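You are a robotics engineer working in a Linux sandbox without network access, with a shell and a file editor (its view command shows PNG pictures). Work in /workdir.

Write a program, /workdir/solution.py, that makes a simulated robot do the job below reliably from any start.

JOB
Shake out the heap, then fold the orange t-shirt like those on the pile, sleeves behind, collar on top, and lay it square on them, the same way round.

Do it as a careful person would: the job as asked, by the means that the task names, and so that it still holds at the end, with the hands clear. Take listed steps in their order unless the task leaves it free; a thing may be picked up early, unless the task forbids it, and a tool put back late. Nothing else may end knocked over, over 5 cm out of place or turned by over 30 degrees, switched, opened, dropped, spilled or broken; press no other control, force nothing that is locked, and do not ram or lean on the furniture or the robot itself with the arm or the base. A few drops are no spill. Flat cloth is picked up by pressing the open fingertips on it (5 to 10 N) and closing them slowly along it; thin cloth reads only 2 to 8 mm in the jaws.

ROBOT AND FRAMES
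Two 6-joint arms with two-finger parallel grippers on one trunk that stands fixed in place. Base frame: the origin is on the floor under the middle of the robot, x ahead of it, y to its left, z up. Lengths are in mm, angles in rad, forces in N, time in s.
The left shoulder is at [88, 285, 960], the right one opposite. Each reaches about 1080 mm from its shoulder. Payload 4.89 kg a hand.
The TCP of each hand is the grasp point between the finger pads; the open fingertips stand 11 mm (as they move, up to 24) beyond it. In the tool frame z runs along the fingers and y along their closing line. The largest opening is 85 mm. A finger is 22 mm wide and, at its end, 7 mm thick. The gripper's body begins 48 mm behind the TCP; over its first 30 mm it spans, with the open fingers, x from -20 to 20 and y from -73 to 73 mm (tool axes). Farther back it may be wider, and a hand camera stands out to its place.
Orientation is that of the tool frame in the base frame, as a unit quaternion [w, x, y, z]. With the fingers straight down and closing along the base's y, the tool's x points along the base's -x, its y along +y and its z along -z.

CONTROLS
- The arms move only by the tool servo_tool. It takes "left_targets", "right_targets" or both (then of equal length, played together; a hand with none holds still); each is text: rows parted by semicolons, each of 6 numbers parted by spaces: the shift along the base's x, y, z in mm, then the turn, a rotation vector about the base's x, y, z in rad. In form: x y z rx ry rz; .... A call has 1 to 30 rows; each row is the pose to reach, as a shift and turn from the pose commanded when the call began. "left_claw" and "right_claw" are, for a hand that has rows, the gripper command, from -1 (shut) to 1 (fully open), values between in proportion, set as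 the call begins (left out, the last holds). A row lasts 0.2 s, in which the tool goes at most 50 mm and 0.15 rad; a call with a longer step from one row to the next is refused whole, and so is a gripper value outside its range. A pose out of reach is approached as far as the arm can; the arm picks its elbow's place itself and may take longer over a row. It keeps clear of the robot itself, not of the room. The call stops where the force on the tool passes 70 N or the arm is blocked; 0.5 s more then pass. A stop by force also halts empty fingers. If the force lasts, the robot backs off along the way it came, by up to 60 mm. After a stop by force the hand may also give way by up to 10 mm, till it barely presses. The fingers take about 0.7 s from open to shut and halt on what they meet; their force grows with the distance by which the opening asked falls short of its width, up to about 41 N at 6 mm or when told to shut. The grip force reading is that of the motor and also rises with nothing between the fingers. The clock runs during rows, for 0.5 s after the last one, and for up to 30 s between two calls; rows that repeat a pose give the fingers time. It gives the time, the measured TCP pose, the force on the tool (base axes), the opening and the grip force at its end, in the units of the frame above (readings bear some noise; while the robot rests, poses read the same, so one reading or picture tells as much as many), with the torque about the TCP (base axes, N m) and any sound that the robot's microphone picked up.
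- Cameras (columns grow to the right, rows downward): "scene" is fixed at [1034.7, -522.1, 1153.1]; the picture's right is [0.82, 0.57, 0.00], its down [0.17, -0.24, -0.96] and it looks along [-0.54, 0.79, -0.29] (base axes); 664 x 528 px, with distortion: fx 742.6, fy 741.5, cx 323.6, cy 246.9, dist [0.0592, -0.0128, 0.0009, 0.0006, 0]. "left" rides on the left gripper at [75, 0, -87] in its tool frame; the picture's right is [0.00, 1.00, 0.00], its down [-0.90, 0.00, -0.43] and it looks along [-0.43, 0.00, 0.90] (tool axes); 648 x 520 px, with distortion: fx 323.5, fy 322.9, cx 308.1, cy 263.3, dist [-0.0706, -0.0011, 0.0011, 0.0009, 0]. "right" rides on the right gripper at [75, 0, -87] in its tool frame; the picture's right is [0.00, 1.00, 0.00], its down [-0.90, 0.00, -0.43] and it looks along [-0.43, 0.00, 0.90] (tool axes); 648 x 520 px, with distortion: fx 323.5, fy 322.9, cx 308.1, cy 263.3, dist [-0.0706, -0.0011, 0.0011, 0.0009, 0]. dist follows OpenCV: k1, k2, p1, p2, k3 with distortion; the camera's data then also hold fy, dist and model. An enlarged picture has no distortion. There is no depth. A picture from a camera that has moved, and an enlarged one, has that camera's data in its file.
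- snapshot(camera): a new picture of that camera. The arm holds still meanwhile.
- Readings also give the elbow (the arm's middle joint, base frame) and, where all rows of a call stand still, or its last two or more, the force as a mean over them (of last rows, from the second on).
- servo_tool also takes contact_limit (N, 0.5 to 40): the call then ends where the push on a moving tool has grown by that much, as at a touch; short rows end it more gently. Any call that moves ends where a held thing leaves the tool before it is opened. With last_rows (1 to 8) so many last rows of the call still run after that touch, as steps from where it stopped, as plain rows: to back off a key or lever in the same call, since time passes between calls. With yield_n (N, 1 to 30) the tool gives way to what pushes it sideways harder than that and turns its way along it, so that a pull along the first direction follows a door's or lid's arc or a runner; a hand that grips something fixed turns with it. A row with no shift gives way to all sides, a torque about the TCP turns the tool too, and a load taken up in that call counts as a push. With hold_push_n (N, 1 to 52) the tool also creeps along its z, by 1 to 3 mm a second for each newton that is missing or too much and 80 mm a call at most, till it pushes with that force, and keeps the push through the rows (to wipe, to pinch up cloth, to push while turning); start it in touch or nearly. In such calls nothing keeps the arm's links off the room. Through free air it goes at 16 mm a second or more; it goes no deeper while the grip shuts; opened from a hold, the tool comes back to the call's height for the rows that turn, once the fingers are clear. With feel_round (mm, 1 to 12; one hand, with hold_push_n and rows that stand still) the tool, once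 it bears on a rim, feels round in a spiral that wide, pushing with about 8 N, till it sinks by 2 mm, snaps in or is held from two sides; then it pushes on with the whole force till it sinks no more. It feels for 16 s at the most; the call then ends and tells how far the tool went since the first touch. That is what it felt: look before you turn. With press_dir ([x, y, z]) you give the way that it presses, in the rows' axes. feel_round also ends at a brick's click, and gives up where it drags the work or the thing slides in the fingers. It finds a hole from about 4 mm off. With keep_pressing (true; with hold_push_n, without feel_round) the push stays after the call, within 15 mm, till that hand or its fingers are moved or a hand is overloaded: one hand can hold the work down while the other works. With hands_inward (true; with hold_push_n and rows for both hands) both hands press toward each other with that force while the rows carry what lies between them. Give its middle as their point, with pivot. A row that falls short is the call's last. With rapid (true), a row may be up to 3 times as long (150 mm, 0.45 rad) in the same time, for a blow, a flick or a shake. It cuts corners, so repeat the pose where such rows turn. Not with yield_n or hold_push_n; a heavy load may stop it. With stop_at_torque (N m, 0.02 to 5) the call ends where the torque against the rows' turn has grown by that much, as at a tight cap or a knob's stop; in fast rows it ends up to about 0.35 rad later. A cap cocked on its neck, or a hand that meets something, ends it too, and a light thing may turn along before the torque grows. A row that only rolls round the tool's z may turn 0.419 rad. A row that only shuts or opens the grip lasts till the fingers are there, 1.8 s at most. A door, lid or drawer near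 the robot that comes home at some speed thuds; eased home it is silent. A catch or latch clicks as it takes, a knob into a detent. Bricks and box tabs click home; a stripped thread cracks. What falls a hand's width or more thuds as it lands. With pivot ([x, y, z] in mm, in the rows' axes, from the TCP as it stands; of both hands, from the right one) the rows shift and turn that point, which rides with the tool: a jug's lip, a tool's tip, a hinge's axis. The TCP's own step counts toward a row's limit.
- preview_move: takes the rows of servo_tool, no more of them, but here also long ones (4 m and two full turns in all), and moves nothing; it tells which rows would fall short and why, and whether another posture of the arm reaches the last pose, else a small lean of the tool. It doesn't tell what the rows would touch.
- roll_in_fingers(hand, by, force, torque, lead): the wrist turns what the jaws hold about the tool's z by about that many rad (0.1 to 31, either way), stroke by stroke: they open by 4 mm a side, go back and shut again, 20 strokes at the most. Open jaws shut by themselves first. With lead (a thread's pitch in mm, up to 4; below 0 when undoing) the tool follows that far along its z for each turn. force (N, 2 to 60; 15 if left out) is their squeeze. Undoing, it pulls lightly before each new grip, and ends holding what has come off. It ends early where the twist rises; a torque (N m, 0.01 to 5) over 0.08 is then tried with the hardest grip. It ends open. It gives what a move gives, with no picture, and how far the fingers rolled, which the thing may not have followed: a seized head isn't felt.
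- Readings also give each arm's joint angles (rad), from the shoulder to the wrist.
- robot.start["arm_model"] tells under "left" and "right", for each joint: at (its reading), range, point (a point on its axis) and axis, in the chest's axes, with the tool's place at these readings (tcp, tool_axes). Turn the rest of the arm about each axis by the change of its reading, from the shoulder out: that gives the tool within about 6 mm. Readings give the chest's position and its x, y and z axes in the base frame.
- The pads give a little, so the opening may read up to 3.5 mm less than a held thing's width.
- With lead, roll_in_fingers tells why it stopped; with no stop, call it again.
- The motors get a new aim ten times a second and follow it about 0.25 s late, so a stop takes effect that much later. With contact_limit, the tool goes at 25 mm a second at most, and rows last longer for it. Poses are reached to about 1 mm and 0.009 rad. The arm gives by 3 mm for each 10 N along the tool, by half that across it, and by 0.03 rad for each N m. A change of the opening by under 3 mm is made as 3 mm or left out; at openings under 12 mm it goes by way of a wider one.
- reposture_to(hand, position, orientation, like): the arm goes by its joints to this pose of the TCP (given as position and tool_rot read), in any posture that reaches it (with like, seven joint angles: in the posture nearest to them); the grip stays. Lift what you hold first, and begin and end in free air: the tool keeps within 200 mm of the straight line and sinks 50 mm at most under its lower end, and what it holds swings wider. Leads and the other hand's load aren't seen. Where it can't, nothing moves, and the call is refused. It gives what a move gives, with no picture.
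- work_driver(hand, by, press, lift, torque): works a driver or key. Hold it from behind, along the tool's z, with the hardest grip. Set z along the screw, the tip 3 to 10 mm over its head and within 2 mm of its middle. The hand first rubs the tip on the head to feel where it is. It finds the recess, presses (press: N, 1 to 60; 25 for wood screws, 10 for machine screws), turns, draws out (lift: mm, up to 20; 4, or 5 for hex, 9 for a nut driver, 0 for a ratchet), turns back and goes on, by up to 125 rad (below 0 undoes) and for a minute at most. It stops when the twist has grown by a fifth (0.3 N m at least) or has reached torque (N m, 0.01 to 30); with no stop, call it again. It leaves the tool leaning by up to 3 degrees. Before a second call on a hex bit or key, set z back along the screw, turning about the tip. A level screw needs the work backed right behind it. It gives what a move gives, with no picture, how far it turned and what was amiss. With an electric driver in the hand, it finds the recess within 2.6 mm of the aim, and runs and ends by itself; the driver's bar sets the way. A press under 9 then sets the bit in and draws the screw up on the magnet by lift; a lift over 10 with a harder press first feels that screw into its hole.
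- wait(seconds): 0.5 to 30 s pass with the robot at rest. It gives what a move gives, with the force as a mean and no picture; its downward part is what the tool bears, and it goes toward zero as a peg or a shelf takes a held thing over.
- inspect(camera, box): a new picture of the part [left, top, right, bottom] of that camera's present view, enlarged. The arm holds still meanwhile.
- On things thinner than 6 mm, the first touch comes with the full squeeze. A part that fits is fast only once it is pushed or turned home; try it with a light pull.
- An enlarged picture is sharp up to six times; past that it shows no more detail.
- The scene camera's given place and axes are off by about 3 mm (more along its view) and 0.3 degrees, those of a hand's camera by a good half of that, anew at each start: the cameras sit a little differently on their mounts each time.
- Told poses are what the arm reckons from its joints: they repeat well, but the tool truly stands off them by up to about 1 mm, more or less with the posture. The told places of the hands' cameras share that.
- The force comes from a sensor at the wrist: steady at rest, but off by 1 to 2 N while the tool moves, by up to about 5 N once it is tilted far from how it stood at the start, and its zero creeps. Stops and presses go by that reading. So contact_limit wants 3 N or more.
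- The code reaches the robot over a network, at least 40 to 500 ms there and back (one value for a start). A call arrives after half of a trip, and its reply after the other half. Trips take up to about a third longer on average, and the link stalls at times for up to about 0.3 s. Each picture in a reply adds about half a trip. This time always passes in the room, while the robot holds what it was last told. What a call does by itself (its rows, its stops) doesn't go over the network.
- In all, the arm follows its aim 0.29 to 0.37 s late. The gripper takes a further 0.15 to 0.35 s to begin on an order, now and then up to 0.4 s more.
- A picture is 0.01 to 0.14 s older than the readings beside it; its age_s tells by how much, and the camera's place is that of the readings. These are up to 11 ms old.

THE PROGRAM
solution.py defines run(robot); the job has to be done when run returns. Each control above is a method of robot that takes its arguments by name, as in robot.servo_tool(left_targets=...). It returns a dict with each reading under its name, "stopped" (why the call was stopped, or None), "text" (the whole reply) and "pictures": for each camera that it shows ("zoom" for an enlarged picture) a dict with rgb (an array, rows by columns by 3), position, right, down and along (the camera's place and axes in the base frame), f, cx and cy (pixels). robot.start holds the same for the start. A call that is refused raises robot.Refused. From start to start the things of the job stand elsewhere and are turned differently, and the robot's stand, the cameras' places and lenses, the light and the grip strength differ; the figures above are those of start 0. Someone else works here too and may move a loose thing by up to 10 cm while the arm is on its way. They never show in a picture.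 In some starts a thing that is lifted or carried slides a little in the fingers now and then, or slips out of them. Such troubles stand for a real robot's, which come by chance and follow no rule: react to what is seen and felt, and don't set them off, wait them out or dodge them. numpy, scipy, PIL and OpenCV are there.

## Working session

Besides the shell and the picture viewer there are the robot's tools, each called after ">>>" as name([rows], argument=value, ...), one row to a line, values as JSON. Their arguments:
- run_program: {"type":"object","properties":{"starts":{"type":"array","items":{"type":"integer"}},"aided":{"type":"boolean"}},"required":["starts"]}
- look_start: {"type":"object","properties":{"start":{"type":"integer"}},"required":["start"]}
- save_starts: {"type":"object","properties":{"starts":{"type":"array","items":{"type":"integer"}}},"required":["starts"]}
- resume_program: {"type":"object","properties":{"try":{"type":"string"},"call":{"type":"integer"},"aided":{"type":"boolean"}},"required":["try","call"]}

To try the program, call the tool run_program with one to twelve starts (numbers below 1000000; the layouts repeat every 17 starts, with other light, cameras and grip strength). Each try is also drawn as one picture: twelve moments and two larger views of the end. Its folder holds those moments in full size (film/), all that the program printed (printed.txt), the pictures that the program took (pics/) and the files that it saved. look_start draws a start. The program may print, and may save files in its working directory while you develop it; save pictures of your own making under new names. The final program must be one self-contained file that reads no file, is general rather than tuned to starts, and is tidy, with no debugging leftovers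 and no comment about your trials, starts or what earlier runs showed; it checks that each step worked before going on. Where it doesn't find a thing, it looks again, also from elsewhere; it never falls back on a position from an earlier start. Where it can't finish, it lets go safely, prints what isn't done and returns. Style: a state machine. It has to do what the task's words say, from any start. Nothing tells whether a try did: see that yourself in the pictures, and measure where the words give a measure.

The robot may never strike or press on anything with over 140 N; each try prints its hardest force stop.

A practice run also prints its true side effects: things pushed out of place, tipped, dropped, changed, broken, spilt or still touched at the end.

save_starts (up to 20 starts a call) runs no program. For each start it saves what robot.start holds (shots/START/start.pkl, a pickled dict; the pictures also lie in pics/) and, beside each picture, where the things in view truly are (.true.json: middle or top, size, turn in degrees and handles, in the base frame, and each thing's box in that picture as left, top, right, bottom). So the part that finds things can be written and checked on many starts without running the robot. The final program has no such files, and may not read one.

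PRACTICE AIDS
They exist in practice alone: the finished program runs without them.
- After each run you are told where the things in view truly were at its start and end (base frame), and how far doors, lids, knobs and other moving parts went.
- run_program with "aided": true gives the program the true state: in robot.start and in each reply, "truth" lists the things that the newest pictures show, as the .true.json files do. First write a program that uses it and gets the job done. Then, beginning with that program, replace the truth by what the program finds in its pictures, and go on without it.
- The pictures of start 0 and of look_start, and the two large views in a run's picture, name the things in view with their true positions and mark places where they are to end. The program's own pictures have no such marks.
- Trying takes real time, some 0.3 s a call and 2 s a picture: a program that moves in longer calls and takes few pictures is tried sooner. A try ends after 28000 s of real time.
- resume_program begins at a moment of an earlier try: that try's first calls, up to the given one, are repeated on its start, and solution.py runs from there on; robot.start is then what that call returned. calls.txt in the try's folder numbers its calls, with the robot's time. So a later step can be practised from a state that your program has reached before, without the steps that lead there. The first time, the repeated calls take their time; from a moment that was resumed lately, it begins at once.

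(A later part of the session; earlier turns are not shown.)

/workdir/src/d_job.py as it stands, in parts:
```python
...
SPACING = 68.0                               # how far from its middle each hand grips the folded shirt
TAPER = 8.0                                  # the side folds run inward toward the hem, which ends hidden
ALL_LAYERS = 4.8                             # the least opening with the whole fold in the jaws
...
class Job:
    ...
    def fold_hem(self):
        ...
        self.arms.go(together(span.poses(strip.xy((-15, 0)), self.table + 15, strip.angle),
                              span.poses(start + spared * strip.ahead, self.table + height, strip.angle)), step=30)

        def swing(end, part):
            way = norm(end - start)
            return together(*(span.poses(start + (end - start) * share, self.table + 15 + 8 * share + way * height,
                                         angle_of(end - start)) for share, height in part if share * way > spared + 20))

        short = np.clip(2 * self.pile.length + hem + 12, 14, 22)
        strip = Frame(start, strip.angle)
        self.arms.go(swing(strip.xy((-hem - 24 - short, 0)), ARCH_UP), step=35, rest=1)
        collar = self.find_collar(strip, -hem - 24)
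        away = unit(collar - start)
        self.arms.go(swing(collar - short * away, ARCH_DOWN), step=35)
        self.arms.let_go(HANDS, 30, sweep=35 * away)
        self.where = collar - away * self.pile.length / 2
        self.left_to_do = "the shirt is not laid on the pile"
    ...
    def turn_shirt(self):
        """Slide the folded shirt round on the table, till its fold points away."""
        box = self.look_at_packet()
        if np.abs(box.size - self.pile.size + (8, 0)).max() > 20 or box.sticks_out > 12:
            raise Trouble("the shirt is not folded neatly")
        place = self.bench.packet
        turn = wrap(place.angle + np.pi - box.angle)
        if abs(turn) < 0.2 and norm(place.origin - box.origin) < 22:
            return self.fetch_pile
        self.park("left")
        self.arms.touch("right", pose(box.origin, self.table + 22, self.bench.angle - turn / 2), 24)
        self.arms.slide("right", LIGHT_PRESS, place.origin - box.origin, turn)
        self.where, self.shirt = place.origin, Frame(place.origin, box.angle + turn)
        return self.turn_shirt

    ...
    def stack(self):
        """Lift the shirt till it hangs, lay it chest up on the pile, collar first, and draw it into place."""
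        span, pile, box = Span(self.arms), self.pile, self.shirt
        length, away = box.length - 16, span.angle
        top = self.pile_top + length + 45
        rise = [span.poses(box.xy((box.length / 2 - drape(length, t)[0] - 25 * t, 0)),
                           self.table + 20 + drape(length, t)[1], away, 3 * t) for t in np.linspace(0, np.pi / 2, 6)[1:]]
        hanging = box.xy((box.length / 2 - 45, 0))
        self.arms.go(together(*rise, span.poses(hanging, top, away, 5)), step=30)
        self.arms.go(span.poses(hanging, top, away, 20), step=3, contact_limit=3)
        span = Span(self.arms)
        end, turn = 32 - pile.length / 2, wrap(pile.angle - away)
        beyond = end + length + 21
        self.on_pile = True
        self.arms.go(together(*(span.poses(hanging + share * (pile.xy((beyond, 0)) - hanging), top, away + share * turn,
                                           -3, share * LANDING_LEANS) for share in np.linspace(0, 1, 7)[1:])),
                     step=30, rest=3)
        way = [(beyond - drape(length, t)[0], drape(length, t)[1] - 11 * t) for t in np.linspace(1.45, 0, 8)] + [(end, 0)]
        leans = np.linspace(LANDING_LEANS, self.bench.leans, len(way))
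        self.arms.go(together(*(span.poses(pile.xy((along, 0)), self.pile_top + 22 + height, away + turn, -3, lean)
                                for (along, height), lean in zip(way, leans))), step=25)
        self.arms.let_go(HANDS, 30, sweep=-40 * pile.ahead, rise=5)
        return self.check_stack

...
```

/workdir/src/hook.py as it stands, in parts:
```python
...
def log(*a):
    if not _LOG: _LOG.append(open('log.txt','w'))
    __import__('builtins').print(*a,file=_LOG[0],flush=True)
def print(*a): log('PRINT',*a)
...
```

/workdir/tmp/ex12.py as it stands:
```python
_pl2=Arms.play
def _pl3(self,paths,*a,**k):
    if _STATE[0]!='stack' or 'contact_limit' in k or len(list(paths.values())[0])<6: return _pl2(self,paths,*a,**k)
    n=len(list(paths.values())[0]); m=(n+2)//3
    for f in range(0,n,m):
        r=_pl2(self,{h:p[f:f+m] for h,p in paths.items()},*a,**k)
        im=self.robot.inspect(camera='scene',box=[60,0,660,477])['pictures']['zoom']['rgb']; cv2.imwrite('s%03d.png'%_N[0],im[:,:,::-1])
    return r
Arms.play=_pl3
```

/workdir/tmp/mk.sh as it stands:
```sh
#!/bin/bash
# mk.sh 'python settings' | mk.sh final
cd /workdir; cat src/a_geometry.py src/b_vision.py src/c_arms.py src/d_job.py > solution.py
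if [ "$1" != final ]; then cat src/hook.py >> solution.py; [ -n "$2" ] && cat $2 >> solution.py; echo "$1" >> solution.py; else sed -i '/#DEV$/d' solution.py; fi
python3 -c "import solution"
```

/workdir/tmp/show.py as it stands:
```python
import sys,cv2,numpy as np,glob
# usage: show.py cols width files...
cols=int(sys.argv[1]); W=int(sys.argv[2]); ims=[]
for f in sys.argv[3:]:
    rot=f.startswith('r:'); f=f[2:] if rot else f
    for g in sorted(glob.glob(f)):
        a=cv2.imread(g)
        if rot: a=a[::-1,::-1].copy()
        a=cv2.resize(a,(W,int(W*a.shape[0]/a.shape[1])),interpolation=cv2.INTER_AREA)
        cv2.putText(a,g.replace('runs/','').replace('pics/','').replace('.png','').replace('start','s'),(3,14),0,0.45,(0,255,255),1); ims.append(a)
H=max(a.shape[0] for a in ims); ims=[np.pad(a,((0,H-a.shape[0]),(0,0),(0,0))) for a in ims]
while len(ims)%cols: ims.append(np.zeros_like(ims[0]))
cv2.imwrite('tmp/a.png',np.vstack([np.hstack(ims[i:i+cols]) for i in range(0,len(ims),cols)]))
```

View /workdir/tmp/a.png

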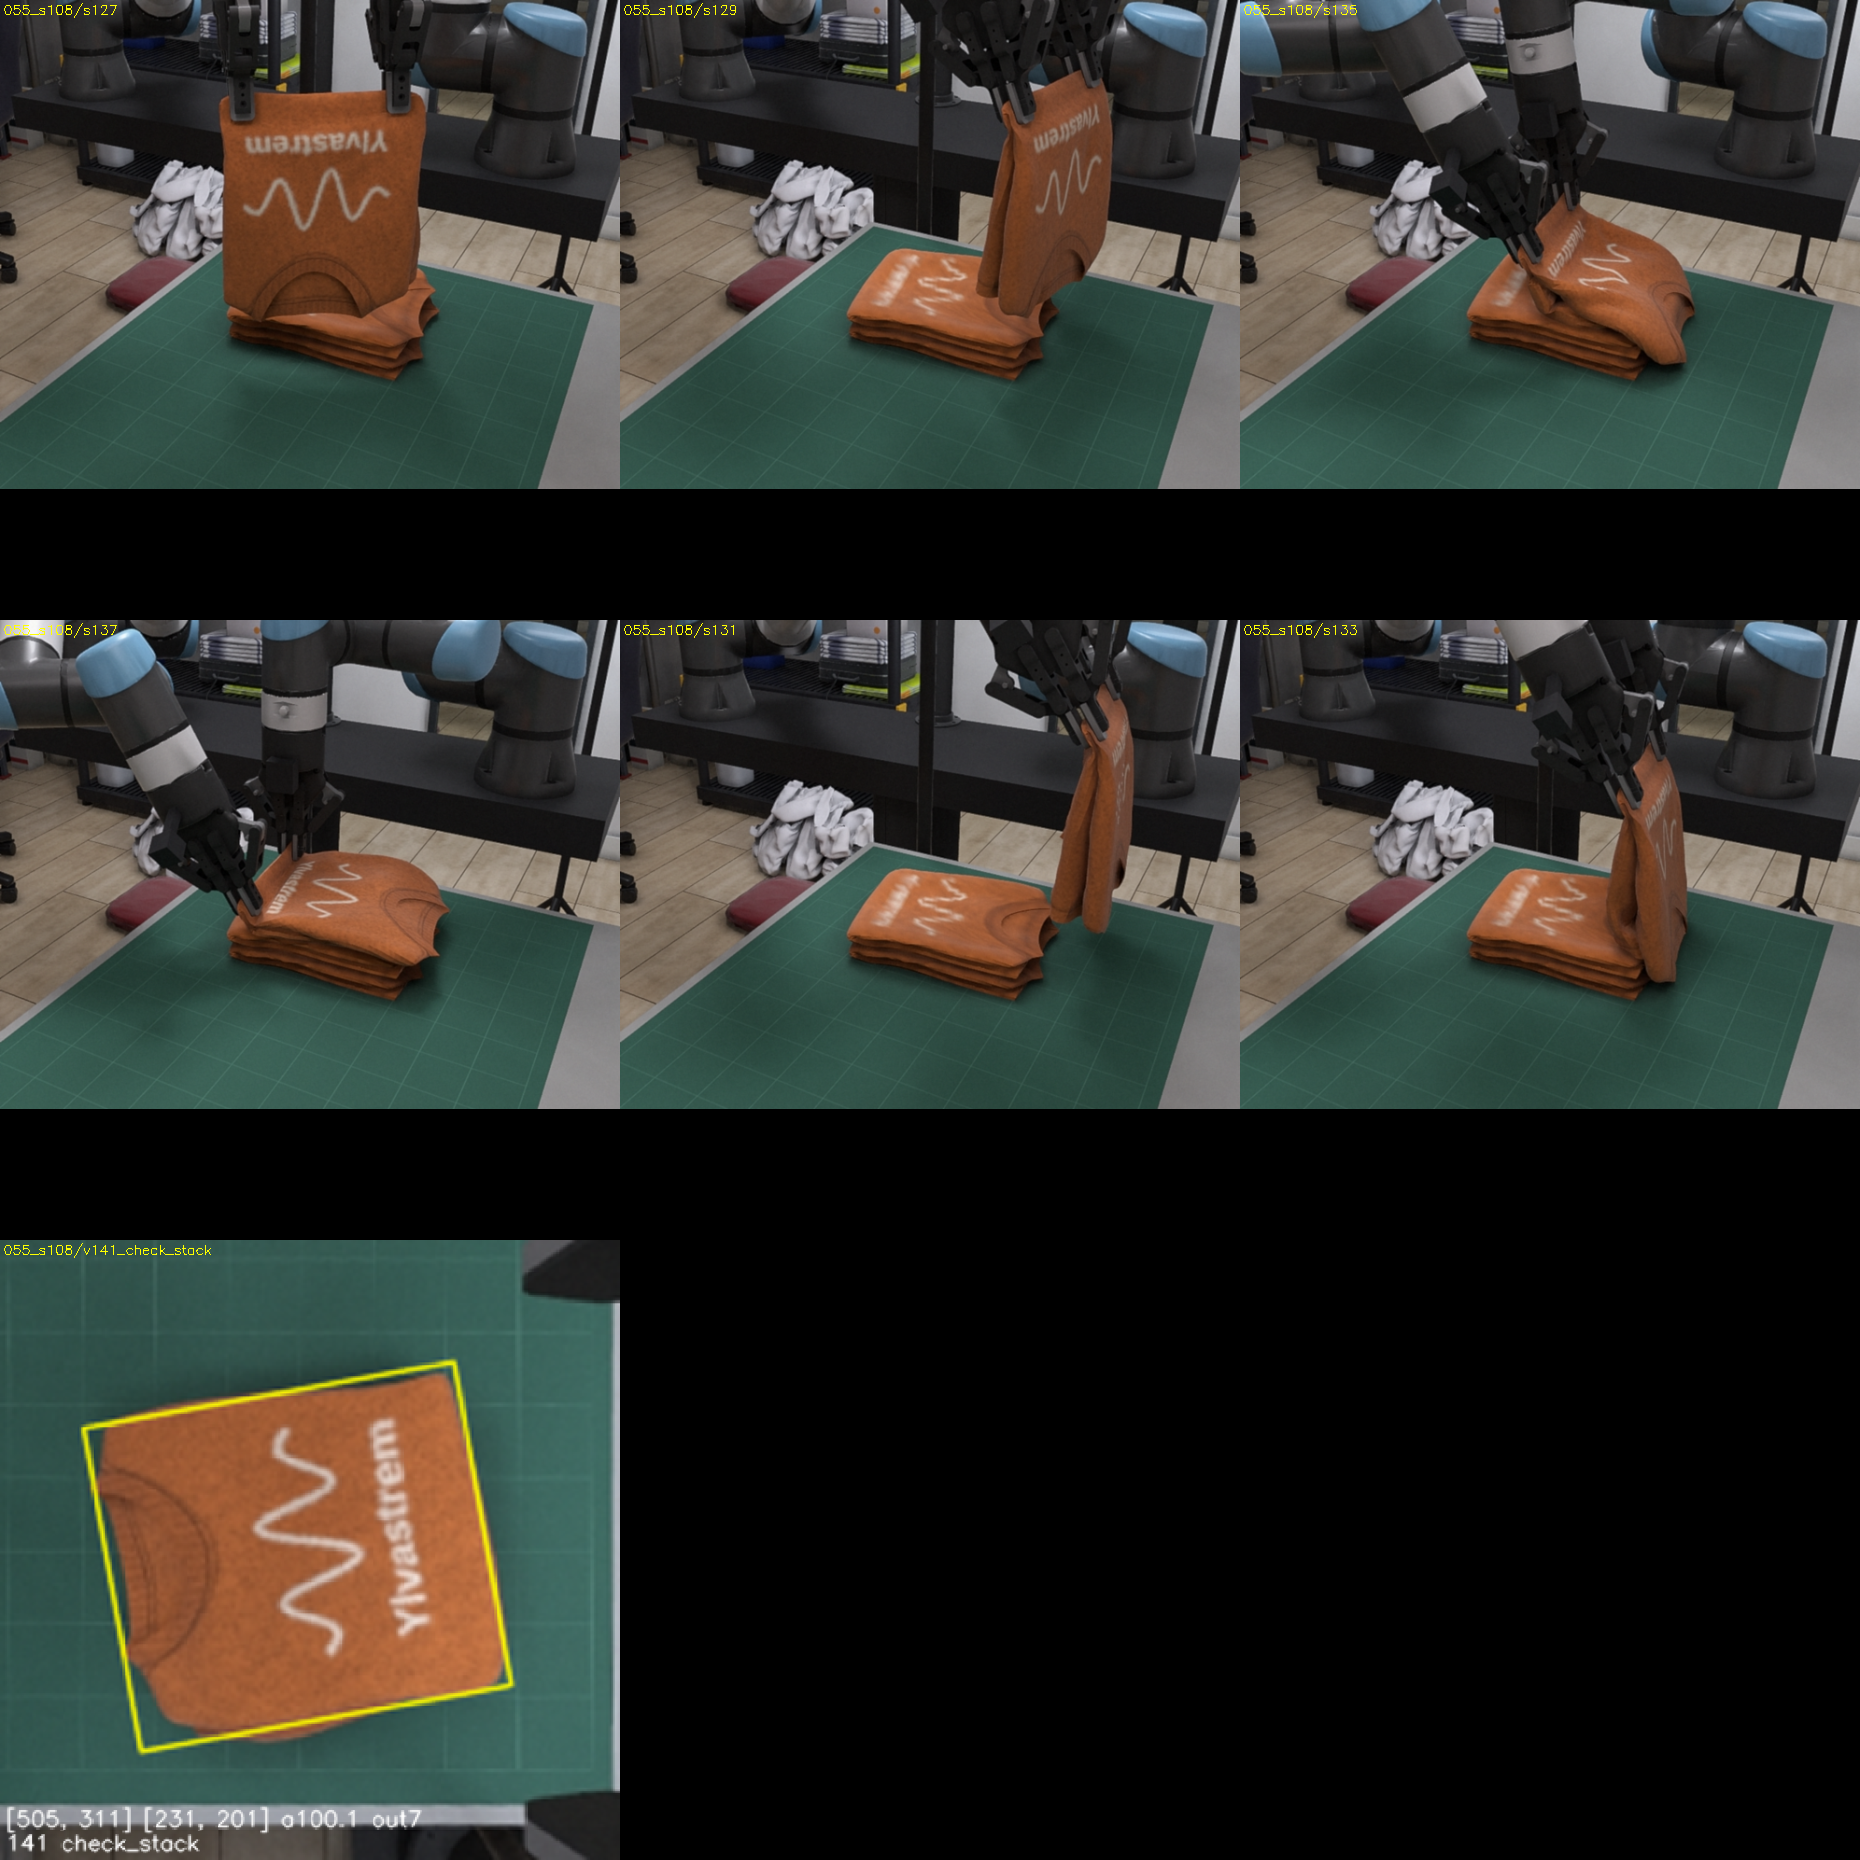

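```bash
cd /workdir && cat >> tmp/ex12.py <<'E'
def _first(job,state):
    job.arms.robot.inspect(camera='scene',box=[60,0,660,477]); return state
E
tmp/mk.sh "STOP={'return_stack':0,'recover':0}; EXTRA=_first; RESUME='/workdir/runs/053_start108/state_118_stack.pkl'" tmp/ex12.py
```

```text
(no output)
```

>>> resume_program(try="053_start108", call=118, aided=true)

```text
start 108: the program ran to its end; ended at 305 s after 24 calls; force stops 0; side effects: merch pile was pushed out of place; picture: runs/056_start108/film.png
truly, at the start (base frame, mm): orange t-shirt middle [834.0, 276.0, 762.0], its own corners (two of the hem, then the upper outer ends) [[848.0, 198.0, 731.0], [832.0, 269.0, 731.0], [927.0, 336.0, 731.0], [764.0, 213.0, 731.0]], the middle of its top edge [848.0, 362.0, 735.0], 21% lying open; folded orange t-shirt middle [527.0, 359.0, 761.0], turned 10.0 degrees; folded orange t-shirt middle [527.0, 373.0, 740.0], turned 7.0 degrees
truly, at the end (base frame, mm): orange t-shirt middle [507.0, 300.0, 784.0], its own corners (two of the hem, then the upper outer ends) [[393.0, 366.0, 752.0], [542.0, 402.0, 776.0], [469.0, 340.0, 784.0], [480.0, 313.0, 776.0]], the middle of its top edge [500.0, 419.0, 771.0], 31% lying open; folded orange t-shirt middle [513.0, 304.0, 761.0], turned 10.0 degrees; folded orange t-shirt middle [513.0, 317.0, 740.0], turned 7.0 degrees
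```

```bash
cd /workdir && grep -v folded runs/056_start108/log.txt | cut -c1-230
```

```text
   truth {'centre': [787, 208, 741], 'top_z': 764, 'own_corners': [[691, 254, 735], [677, 193, 734], [778, 248, 745], [792, 227, 752]], 'lies_open': 0.24, 'neck': [685, 226, 732]}
   truth {'centre': [513, 317, 740], 'yaw': 7}
   truth {'centre': [513, 304, 761], 'yaw': 10}
== stack (after call 119) table 729.8 top 768.5 {1: 89.53518769644305, -1: 92.61169496055675}
120 r28 t277  L[829, 267, 857] y-1.81 l0.08 F[0, 0, -1] w7.2 R[795, 128, 858] y1.33 l0.04 F[1, 1, 1] w6.9
   truth {'centre': [775, 210, 776], 'top_z': 857, 'own_corners': [[694, 250, 735], [681, 193, 734], [777, 245, 749], [783, 228, 766]], 'lies_open': 0.19, 'neck': [689, 225, 732]}
   truth {'centre': [513, 304, 761], 'yaw': 10}
   truth {'centre': [513, 317, 740], 'yaw': 7}
122 r38 t279  L[755, 285, 943] y-1.81 l0.01 F[0, -2, -1] w7.2 R[722, 146, 942] y1.33 l0.00 F[0, 2, 0] w6.9
   truth {'centre': [735, 221, 839], 'top_z': 940, 'own_corners': [[749, 299, 735], [712, 181, 737], [748, 255, 805], [724, 244, 821]], 'lies_open': 0.08, 'neck': [719, 212, 732]}
   truth {'centre': [513, 304, 761], 'yaw': 10}
   truth {'centre': [513, 317, 740], 'yaw': 7}
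124 r46 t281  L[721, 293, 1032] y-1.82 l0.00 F[0, -1, -1] w7.2 R[686, 154, 1032] y1.33 l0.01 F[1, 1, 0] w6.9
   truth {'centre': [699, 230, 928], 'top_z': 1030, 'own_corners': [[711, 313, 824], [678, 187, 825], [710, 262, 891], [686, 255, 910]], 'lies_open': 0.09, 'neck': [707, 213, 808]}
   truth {'centre': [513, 304, 761], 'yaw': 10}
   truth {'centre': [513, 317, 740], 'yaw': 7}
126 r52 t282 (right hand): the force on the tool changed by as much as was a L[721, 296, 1032] y-1.82 l0.00 F[0, -3, 0] w7.2 R[685, 151, 1032] y1.33 l0.00 F[1, 2, 0] w6.9
127 r63 t285  L[560, 375, 1032] y-0.93 l0.22 F[1, -1, 0] w6.9 R[646, 258, 1032] y2.21 l0.22 F[0, 0, 0] w6.3
   truth {'centre': [605, 325, 927], 'top_z': 1030, 'own_corners': [[553, 400, 823], [632, 284, 823], [588, 355, 890], [578, 330, 906]], 'lies_open': 0.09, 'neck': [629, 326, 810]}
   truth {'centre': [513, 304, 761], 'yaw': 10}
   truth {'centre': [513, 317, 740], 'yaw': 7}
129 r77 t287  L[450, 406, 1031] y-0.16 l0.41 F[3, 0, 0] w6.9 R[594, 383, 1030] y2.99 l0.44 F[-1, 1, 0] w6.3
   truth {'centre': [520, 410, 927], 'top_z': 1028, 'own_corners': [[433, 430, 821], [567, 400, 823], [488, 419, 890], [497, 395, 904]], 'lies_open': 0.09, 'neck': [535, 429, 811]}
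   truth {'centre': [513, 304, 761], 'yaw': 10}
   truth {'centre': [513, 317, 740], 'yaw': 7}
131 r89 t290  L[418, 416, 1029] y0.17 l0.51 F[2, 0, -1] w6.9 R[560, 439, 1028] y3.32 l0.61 F[-1, 0, 0] w6.3
   truth {'centre': [482, 446, 927], 'top_z': 1025, 'own_corners': [[392, 437, 821], [534, 456, 822], [451, 445, 888], [466, 424, 904]], 'lies_open': 0.09, 'neck': [491, 471, 813]}
   truth {'centre': [513, 304, 761], 'yaw': 10}
   truth {'centre': [513, 317, 740], 'yaw': 7}
133 r100 t292  L[429, 348, 957] y0.17 l0.38 F[2, 0, 0] w6.9 R[573, 371, 956] y3.31 l0.50 F[-1, 1, 1] w6.3
   truth {'centre': [493, 379, 855], 'top_z': 954, 'own_corners': [[396, 379, 752], [534, 423, 775], [463, 375, 813], [477, 347, 830]], 'lies_open': 0.12, 'neck': [498, 425, 743]}
   truth {'centre': [513, 304, 761], 'yaw': 10}
   truth {'centre': [513, 317, 740], 'yaw': 7}
135 r114 t294  L[446, 255, 860] y0.17 l0.18 F[2, 0, 0] w6.9 R[591, 273, 858] y3.32 l0.49 F[-1, 0, 0] w6.3
   truth {'centre': [503, 326, 796], 'top_z': 856, 'own_corners': [[397, 375, 741], [537, 417, 775], [469, 360, 786], [479, 321, 777]], 'lies_open': 0.24, 'neck': [500, 428, 741]}
   truth {'centre': [513, 304, 761], 'yaw': 10}
   truth {'centre': [513, 317, 740], 'yaw': 7}
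137 r128 t296  L[453, 215, 815] y0.17 l0.00 F[1, 1, 0] w6.3 R[598, 228, 811] y3.32 l0.50 F[-1, 1, 1] w6.3
   truth {'centre': [507, 300, 785], 'top_z': 811, 'own_corners': [[394, 364, 753], [542, 402, 776], [469, 341, 785], [480, 312, 776]], 'lies_open': 0.29, 'neck': [502, 420, 771]}
   truth {'centre': [513, 304, 761], 'yaw': 10}
   truth {'centre': [513, 317, 740], 'yaw': 7}
139 r138 t297  L[453, 215, 814] y0.17 l0.00 F[1, 0, 0] w29.7 R[599, 228, 812] y3.32 l0.50 F[0, 1, 0] w30.3
140 r144 t299  L[459, 177, 884] y0.17 l0.04 F[1, 0, -1] w29.7 R[605, 189, 882] y3.32 l0.50 F[0, 1, 0] w30.3
== check_stack (after call 140) table 729.8 top 768.5 {1: 89.53518769644305, -1: 92.61169496055675}
141 r147 t305  L[510, 256, 1084] y-1.57 l0.27 F[1, 0, 0] w85.2 R[514, -126, 950] y0.35 l0.00 F[0, 1, 0] w85.2
   truth {'centre': [507, 300, 784], 'top_z': 803, 'own_corners': [[393, 366, 752], [542, 402, 776], [469, 340, 784], [480, 313, 776]], 'lies_open': 0.31, 'neck': [500, 419, 771]}
   truth {'centre': [513, 304, 761], 'yaw': 10}
   truth {'centre': [513, 317, 740], 'yaw': 7}
   box [505, 311] [229, 200] a100.1 out10
PRINT print at -37 -8
== return_stack (after call 142) table 729.8 top 768.5 {1: 89.53518769644305, -1: 92.61169496055675}
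stop at return_stack
```

```bash
cd /workdir && python3 tmp/show.py 4 480 "runs/053_start108/v*fold*.png" "runs/053_start108/v*turn*.png" "runs/053_start105/v*fold*.png" "runs/053_start102/v*fold*.png" 
```

```text
(no output)
```

View /workdir/tmp/a.png

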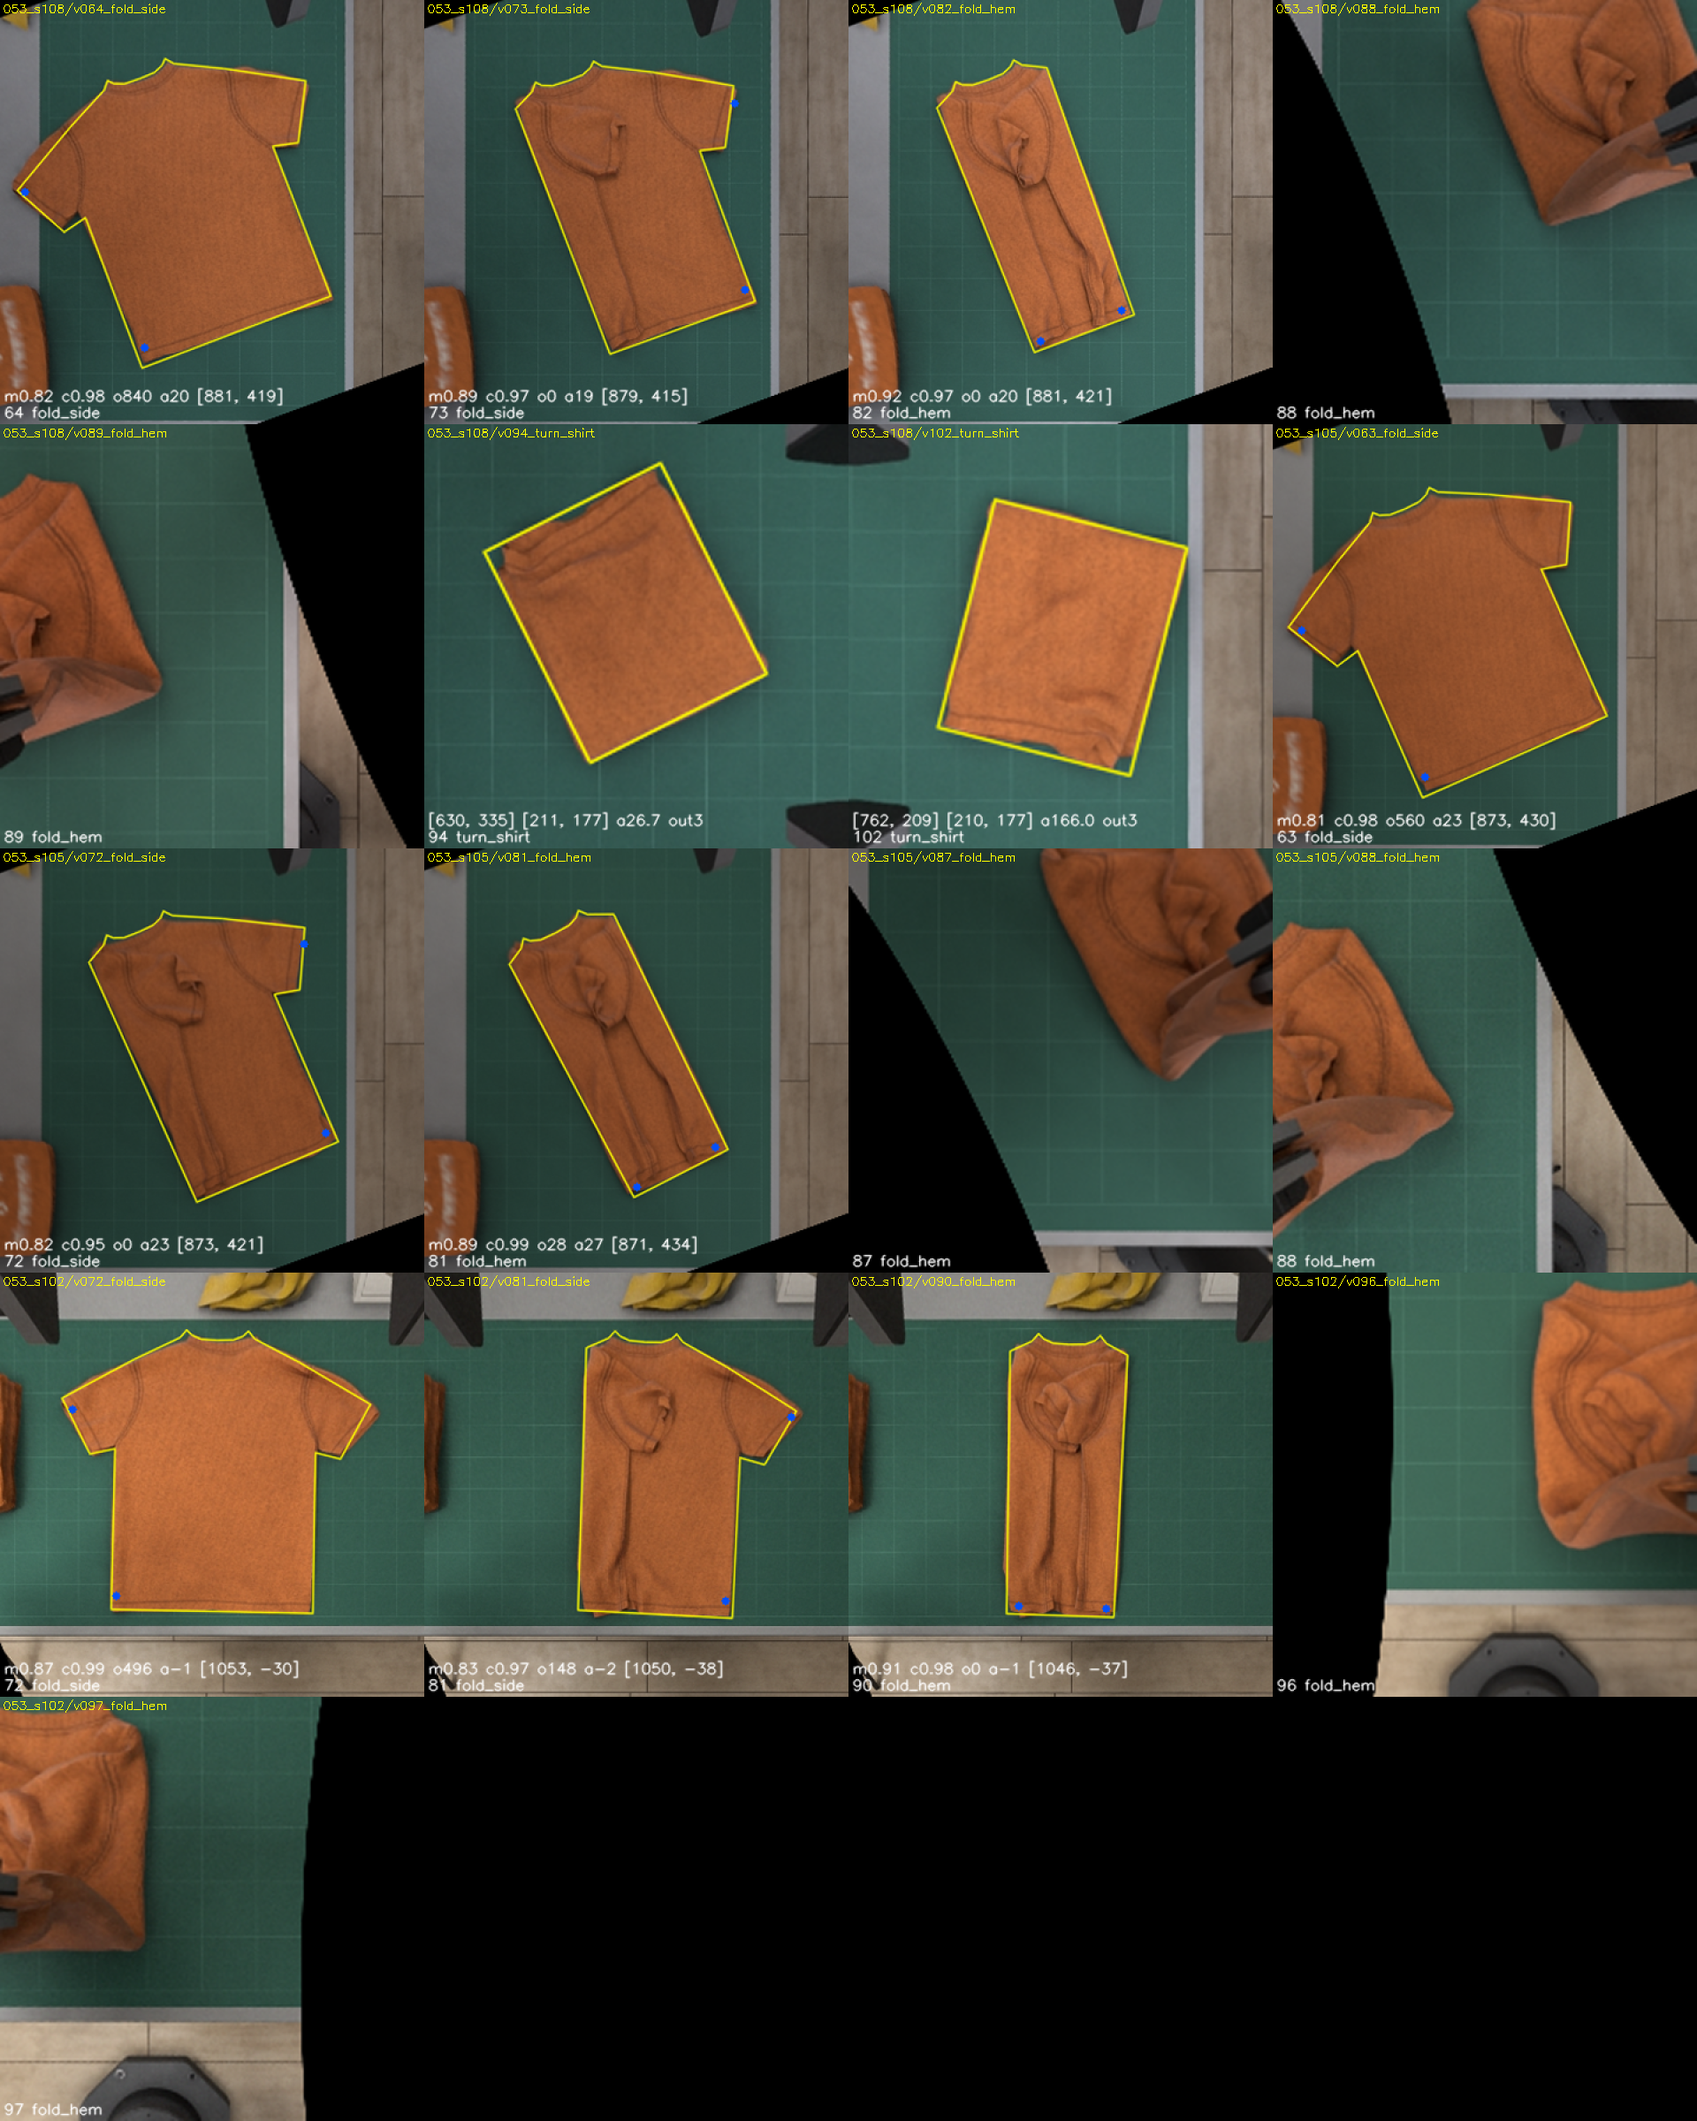

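```bash
cd /workdir && python3 - <<'E'
p='src/d_job.py'; s=open(p).read()
s=s.replace("short = np.clip(2 * self.pile.length + hem + 12, 14, 22)","short = np.clip(2 * self.pile.length + hem + 28, 28, 40)")
s=s.replace("np.abs(box.size - self.pile.size + (8, 0)).max() > 20","np.abs(box.size - self.size).max() > 20")
s=s.replace("end, turn = 32 - pile.length / 2","end, turn = 23 - pile.length / 2")
s=s.replace("TAPER = 8.0 ","TAPER = 12.0")
open(p,'w').write(s)
E
cat > tmp/fin.py <<'E'
import sys,glob,re,ast,math,numpy as np
for d in sorted(glob.glob('/workdir/runs/%s_*'%sys.argv[1])):
    L=open(d+'/log.txt').read().split('== ')
    for blk in L:
        if not blk.startswith('check_stack'): continue
        T=[ast.literal_eval(l.split('truth ')[1]) for l in blk.split('\n') if 'truth {' in l]
        sh=[t for t in T if 'neck' in t]; sl=sorted([t for t in T if 'neck' not in t],key=lambda t:-t['centre'][2])
        if not sh or not sl: print(d[-8:],'no truth',len(sh),len(sl)); continue
        sh=sh[0]; s=sl[0]; a=math.radians(s['yaw']+90); R=np.array([[math.cos(a),math.sin(a)],[-math.sin(a),math.cos(a)]])
        f=lambda p:'(%4d %4d %d)'%(*(R@(np.array(p[:2])-s['centre'][:2])),p[2])
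        b=re.search(r'box \[.*?\] (\[.*)',blk); p=re.search(r'print at (.*)',blk)
        print(d[-8:],s['centre'][2],'c',f(sh['centre']),'n',f(sh['neck']),'h',f(sh['own_corners'][0]),f(sh['own_corners'][1]),'top',sh['top_z'],b and b.group(1),p and p.group(1))
E
tmp/mk.sh "STOP={'recover':3}; LIMIT=800"
```

```text
(no output)
```

>>> run_program(starts=[122,125,139,142,156,159,112,113,114,115,116,117], aided=true)

```text
start 122: the program ran to its end; ended at 451 s after 170 calls; force stops 1, the hardest at 70 N; side effects: none; picture: runs/057_start122/film.png
truly, at the start (base frame, mm): orange t-shirt middle [828.0, 271.0, 762.0], its own corners (two of the hem, then the upper outer ends) [[822.0, 192.0, 731.0], [824.0, 265.0, 731.0], [933.0, 306.0, 731.0], [744.0, 228.0, 731.0]], the middle of its top edge [863.0, 351.0, 735.0], 21% lying open; folded orange t-shirt middle [552.0, 276.0, 761.0], turned 0.0 degrees; folded orange t-shirt middle [561.0, 286.0, 740.0], turned -2.0 degrees
truly, at the end (base frame, mm): orange t-shirt middle [553.0, 265.0, 784.0], its own corners (two of the hem, then the upper outer ends) [[481.0, 351.0, 781.0], [600.0, 369.0, 782.0], [523.0, 296.0, 783.0], [565.0, 290.0, 785.0]], the middle of its top edge [545.0, 381.0, 773.0], 29% lying open; folded orange t-shirt middle [554.0, 285.0, 761.0], turned 0.0 degrees; folded orange t-shirt middle [563.0, 295.0, 740.0], turned -2.0 degrees

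start 125: the program ran to its end; ended at 814 s after 337 calls; force stops 0; side effects: merch pile was pushed out of place; picture: runs/057_start125/film.png
truly, at the start (base frame, mm): orange t-shirt middle [834.0, 276.0, 762.0], its own corners (two of the hem, then the upper outer ends) [[848.0, 198.0, 731.0], [832.0, 269.0, 731.0], [927.0, 336.0, 731.0], [764.0, 213.0, 731.0]], the middle of its top edge [848.0, 362.0, 735.0], 21% lying open; folded orange t-shirt middle [527.0, 359.0, 761.0], turned 10.0 degrees; folded orange t-shirt middle [527.0, 373.0, 740.0], turned 7.0 degrees
truly, at the end (base frame, mm): orange t-shirt middle [765.0, 212.0, 742.0], its own corners (two of the hem, then the upper outer ends) [[695.0, 238.0, 735.0], [654.0, 215.0, 734.0], [763.0, 218.0, 742.0], [760.0, 215.0, 752.0]], the middle of its top edge [654.0, 222.0, 732.0], 28% lying open; folded orange t-shirt middle [443.0, 664.0, 761.0], turned 9.0 degrees; folded orange t-shirt middle [443.0, 678.0, 740.0], turned 7.0 degrees

start 139: the program ran to its end; ended at 314 s after 134 calls; force stops 0; side effects: none; picture: runs/057_start139/film.png
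truly, at the start (base frame, mm): orange t-shirt middle [828.0, 271.0, 762.0], its own corners (two of the hem, then the upper outer ends) [[822.0, 192.0, 731.0], [824.0, 265.0, 731.0], [933.0, 306.0, 731.0], [744.0, 228.0, 731.0]], the middle of its top edge [863.0, 351.0, 735.0], 21% lying open; folded orange t-shirt middle [552.0, 276.0, 761.0], turned 0.0 degrees; folded orange t-shirt middle [561.0, 286.0, 740.0], turned -2.0 degrees
truly, at the end (base frame, mm): orange t-shirt middle [553.0, 260.0, 785.0], its own corners (two of the hem, then the upper outer ends) [[493.0, 355.0, 776.0], [607.0, 339.0, 774.0], [557.0, 273.0, 790.0], [532.0, 280.0, 776.0]], the middle of its top edge [542.0, 380.0, 773.0], 29% lying open; folded orange t-shirt middle [551.0, 282.0, 761.0], turned 0.0 degrees; folded orange t-shirt middle [560.0, 292.0, 740.0], turned -2.0 degrees

start 142: the program ran to its end; ended at 317 s after 133 calls; force stops 0; side effects: none; picture: runs/057_start142/film.png
truly, at the start (base frame, mm): orange t-shirt middle [834.0, 276.0, 762.0], its own corners (two of the hem, then the upper outer ends) [[848.0, 198.0, 731.0], [832.0, 269.0, 731.0], [927.0, 336.0, 731.0], [764.0, 213.0, 731.0]], the middle of its top edge [848.0, 362.0, 735.0], 21% lying open; folded orange t-shirt middle [527.0, 359.0, 761.0], turned 10.0 degrees; folded orange t-shirt middle [527.0, 373.0, 740.0], turned 7.0 degrees
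truly, at the end (base frame, mm): orange t-shirt middle [530.0, 343.0, 784.0], its own corners (two of the hem, then the upper outer ends) [[467.0, 419.0, 779.0], [564.0, 456.0, 776.0], [497.0, 358.0, 786.0], [504.0, 343.0, 780.0]], the middle of its top edge [507.0, 461.0, 773.0], 27% lying open; folded orange t-shirt middle [533.0, 369.0, 761.0], turned 11.0 degrees; folded orange t-shirt middle [533.0, 376.0, 740.0], turned 8.0 degrees

start 156: the program ran to its end; ended at 340 s after 133 calls; force stops 0; side effects: none; picture: runs/057_start156/film.png
truly, at the start (base frame, mm): orange t-shirt middle [828.0, 271.0, 762.0], its own corners (two of the hem, then the upper outer ends) [[822.0, 192.0, 731.0], [824.0, 265.0, 731.0], [933.0, 306.0, 731.0], [744.0, 228.0, 731.0]], the middle of its top edge [863.0, 351.0, 735.0], 21% lying open; folded orange t-shirt middle [552.0, 276.0, 761.0], turned 0.0 degrees; folded orange t-shirt middle [561.0, 286.0, 740.0], turned -2.0 degrees
truly, at the end (base frame, mm): orange t-shirt middle [553.0, 262.0, 785.0], its own corners (two of the hem, then the upper outer ends) [[493.0, 351.0, 780.0], [624.0, 343.0, 777.0], [543.0, 287.0, 785.0], [523.0, 264.0, 785.0]], the middle of its top edge [569.0, 385.0, 773.0], 30% lying open; folded orange t-shirt middle [553.0, 285.0, 761.0], turned 0.0 degrees; folded orange t-shirt middle [561.0, 296.0, 740.0], turned -2.0 degrees

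start 159: the program ran to its end; ended at 349 s after 133 calls; force stops 0; side effects: none; picture: runs/057_start159/film.png
truly, at the start (base frame, mm): orange t-shirt middle [834.0, 276.0, 762.0], its own corners (two of the hem, then the upper outer ends) [[848.0, 198.0, 731.0], [832.0, 269.0, 731.0], [927.0, 336.0, 731.0], [764.0, 213.0, 731.0]], the middle of its top edge [848.0, 362.0, 735.0], 21% lying open; folded orange t-shirt middle [527.0, 359.0, 761.0], turned 10.0 degrees; folded orange t-shirt middle [527.0, 373.0, 740.0], turned 7.0 degrees
truly, at the end (base frame, mm): orange t-shirt middle [529.0, 339.0, 784.0], its own corners (two of the hem, then the upper outer ends) [[463.0, 407.0, 774.0], [582.0, 428.0, 776.0], [478.0, 362.0, 787.0], [513.0, 360.0, 778.0]], the middle of its top edge [521.0, 465.0, 773.0], 29% lying open; folded orange t-shirt middle [529.0, 359.0, 761.0], turned 10.0 degrees; folded orange t-shirt middle [529.0, 372.0, 740.0], turned 7.0 degrees

start 112: the program ran to its end; ended at 482 s after 198 calls; force stops 0; side effects: none; picture: runs/057_start112/film.png
truly, at the start (base frame, mm): orange t-shirt middle [834.0, 241.0, 762.0], its own corners (two of the hem, then the upper outer ends) [[755.0, 241.0, 731.0], [828.0, 245.0, 731.0], [879.0, 140.0, 731.0], [784.0, 321.0, 731.0]], the middle of its top edge [917.0, 214.0, 735.0], 20% lying open; folded orange t-shirt middle [901.0, 557.0, 761.0], turned -109.0 degrees; folded orange t-shirt middle [908.0, 548.0, 740.0], turned -111.0 degrees
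truly, at the end (base frame, mm): orange t-shirt middle [894.0, 562.0, 785.0], its own corners (two of the hem, then the upper outer ends) [[985.0, 577.0, 776.0], [974.0, 493.0, 776.0], [921.0, 576.0, 783.0], [921.0, 510.0, 790.0]], the middle of its top edge [998.0, 519.0, 781.0], 27% lying open; folded orange t-shirt middle [908.0, 552.0, 761.0], turned -110.0 degrees; folded orange t-shirt middle [914.0, 544.0, 740.0], turned -112.0 degrees

start 113: the program ran to its end; ended at 448 s after 179 calls; force stops 0; side effects: none; picture: runs/057_start113/film.png
truly, at the start (base frame, mm): orange t-shirt middle [825.0, 198.0, 762.0], its own corners (two of the hem, then the upper outer ends) [[748.0, 178.0, 731.0], [818.0, 200.0, 731.0], [893.0, 111.0, 731.0], [756.0, 262.0, 731.0]], the middle of its top edge [912.0, 192.0, 735.0], 21% lying open; folded orange t-shirt middle [869.0, 441.0, 761.0], turned -65.0 degrees; folded orange t-shirt middle [881.0, 436.0, 740.0], turned -68.0 degrees
truly, at the end (base frame, mm): orange t-shirt middle [859.0, 441.0, 785.0], its own corners (two of the hem, then the upper outer ends) [[916.0, 499.0, 776.0], [968.0, 449.0, 776.0], [874.0, 464.0, 794.0], [919.0, 418.0, 783.0]], the middle of its top edge [968.0, 486.0, 773.0], 28% lying open; folded orange t-shirt middle [875.0, 443.0, 761.0], turned -65.0 degrees; folded orange t-shirt middle [888.0, 439.0, 740.0], turned -68.0 degrees

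start 114: the program ran to its end; ended at 349 s after 142 calls; force stops 0; side effects: none; picture: runs/057_start114/film.png
truly, at the start (base frame, mm): orange t-shirt middle [814.0, 114.0, 762.0], its own corners (two of the hem, then the upper outer ends) [[737.0, 131.0, 731.0], [809.0, 119.0, 731.0], [835.0, 6.0, 731.0], [782.0, 203.0, 731.0]], the middle of its top edge [889.0, 69.0, 735.0], 20% lying open; folded orange t-shirt middle [752.0, 379.0, 761.0], turned -98.0 degrees; folded orange t-shirt middle [761.0, 364.0, 740.0], turned -101.0 degrees
truly, at the end (base frame, mm): orange t-shirt middle [742.0, 386.0, 785.0], its own corners (two of the hem, then the upper outer ends) [[832.0, 421.0, 774.0], [808.0, 311.0, 774.0], [768.0, 404.0, 792.0], [779.0, 345.0, 787.0]], the middle of its top edge [861.0, 370.0, 774.0], 28% lying open; folded orange t-shirt middle [753.0, 375.0, 761.0], turned -99.0 degrees; folded orange t-shirt middle [761.0, 361.0, 740.0], turned -102.0 degrees

start 115: the program ran to its end; ended at 364 s after 155 calls; force stops 0; side effects: none; picture: runs/057_start115/film.png
truly, at the start (base frame, mm): orange t-shirt middle [850.0, 177.0, 762.0], its own corners (two of the hem, then the upper outer ends) [[771.0, 171.0, 731.0], [843.0, 181.0, 731.0], [902.0, 80.0, 731.0], [793.0, 253.0, 731.0]], the middle of its top edge [934.0, 157.0, 735.0], 20% lying open; folded orange t-shirt middle [911.0, 458.0, 761.0], turned -82.0 degrees; folded orange t-shirt middle [924.0, 457.0, 740.0], turned -85.0 degrees
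truly, at the end (base frame, mm): orange t-shirt middle [902.0, 462.0, 784.0], its own corners (two of the hem, then the upper outer ends) [[979.0, 516.0, 775.0], [1023.0, 423.0, 779.0], [911.0, 496.0, 790.0], [946.0, 425.0, 780.0]], the middle of its top edge [1012.0, 464.0, 777.0], 27% lying open; folded orange t-shirt middle [917.0, 460.0, 761.0], turned -82.0 degrees; folded orange t-shirt middle [931.0, 459.0, 740.0], turned -85.0 degrees

start 116: the program ran to its end; ended at 359 s after 141 calls; force stops 0; side effects: none; picture: runs/057_start116/film.png
truly, at the start (base frame, mm): orange t-shirt middle [845.0, 297.0, 762.0], its own corners (two of the hem, then the upper outer ends) [[766.0, 304.0, 731.0], [839.0, 301.0, 731.0], [880.0, 192.0, 731.0], [802.0, 381.0, 731.0]], the middle of its top edge [925.0, 262.0, 735.0], 21% lying open; folded orange t-shirt middle [784.0, 580.0, 761.0], turned -85.0 degrees; folded orange t-shirt middle [798.0, 576.0, 740.0], turned -88.0 degrees
truly, at the end (base frame, mm): orange t-shirt middle [776.0, 583.0, 784.0], its own corners (two of the hem, then the upper outer ends) [[863.0, 640.0, 773.0], [871.0, 530.0, 775.0], [809.0, 629.0, 788.0], [816.0, 528.0, 781.0]], the middle of its top edge [893.0, 602.0, 773.0], 28% lying open; folded orange t-shirt middle [791.0, 579.0, 761.0], turned -86.0 degrees; folded orange t-shirt middle [805.0, 574.0, 740.0], turned -88.0 degrees

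start 117: the program ran to its end; ended at 418 s after 176 calls; force stops 0; side effects: none; picture: runs/057_start117/film.png
truly, at the start (base frame, mm): orange t-shirt middle [824.0, 155.0, 762.0], its own corners (two of the hem, then the upper outer ends) [[748.0, 133.0, 731.0], [817.0, 157.0, 731.0], [894.0, 69.0, 731.0], [753.0, 218.0, 731.0]], the middle of its top edge [911.0, 151.0, 735.0], 20% lying open; folded orange t-shirt middle [850.0, 516.0, 761.0], turned -76.0 degrees
truly, at the end (base frame, mm): orange t-shirt middle [839.0, 518.0, 784.0], its own corners (two of the hem, then the upper outer ends) [[914.0, 590.0, 776.0], [942.0, 492.0, 776.0], [849.0, 543.0, 782.0], [872.0, 489.0, 776.0]], the middle of its top edge [956.0, 546.0, 773.0], 27% lying open; folded orange t-shirt middle [859.0, 519.0, 761.0], turned -76.0 degrees; folded orange t-shirt middle [872.0, 520.0, 740.0], turned -79.0 degrees
truly, parts that move: kit box right back ear turns from 90 (shut) to 0 (open) degrees: 0 at the start, 0 to 0 on the way, 0 at the end; kit box right lid wing turns from 90 (shut) to 0 (open) degrees: 0 at the start, 0 to 0 on the way, 0 at the end; kit box right side turns from 90 (shut) to 0 (open) degrees: 0 at the start, 0 to 0 on the way, 0 at the end; kit box right front ear turns from 90 (shut) to 0 (open) degrees: -0 at the start, -0 to -0 on the way, -0 at the end; kit box front wall turns from 90 (shut) to 0 (open) degrees: -0 at the start, -0 to -0 on the way, -0 at the end; kit box wall top turns from 90 (shut) to 0 (open) degrees: -0 at the start, -0 to -0 on the way, -0 at the end; kit box inner wall turns from 90 (shut) to 0 (open) degrees: -0 at the start, -0 to -0 on the way, -0 at the end; kit box back wall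 turns from 90 (shut) to 0 (open) degrees: -0 at the start, -0 to -0 on the way, -0 at the end
```

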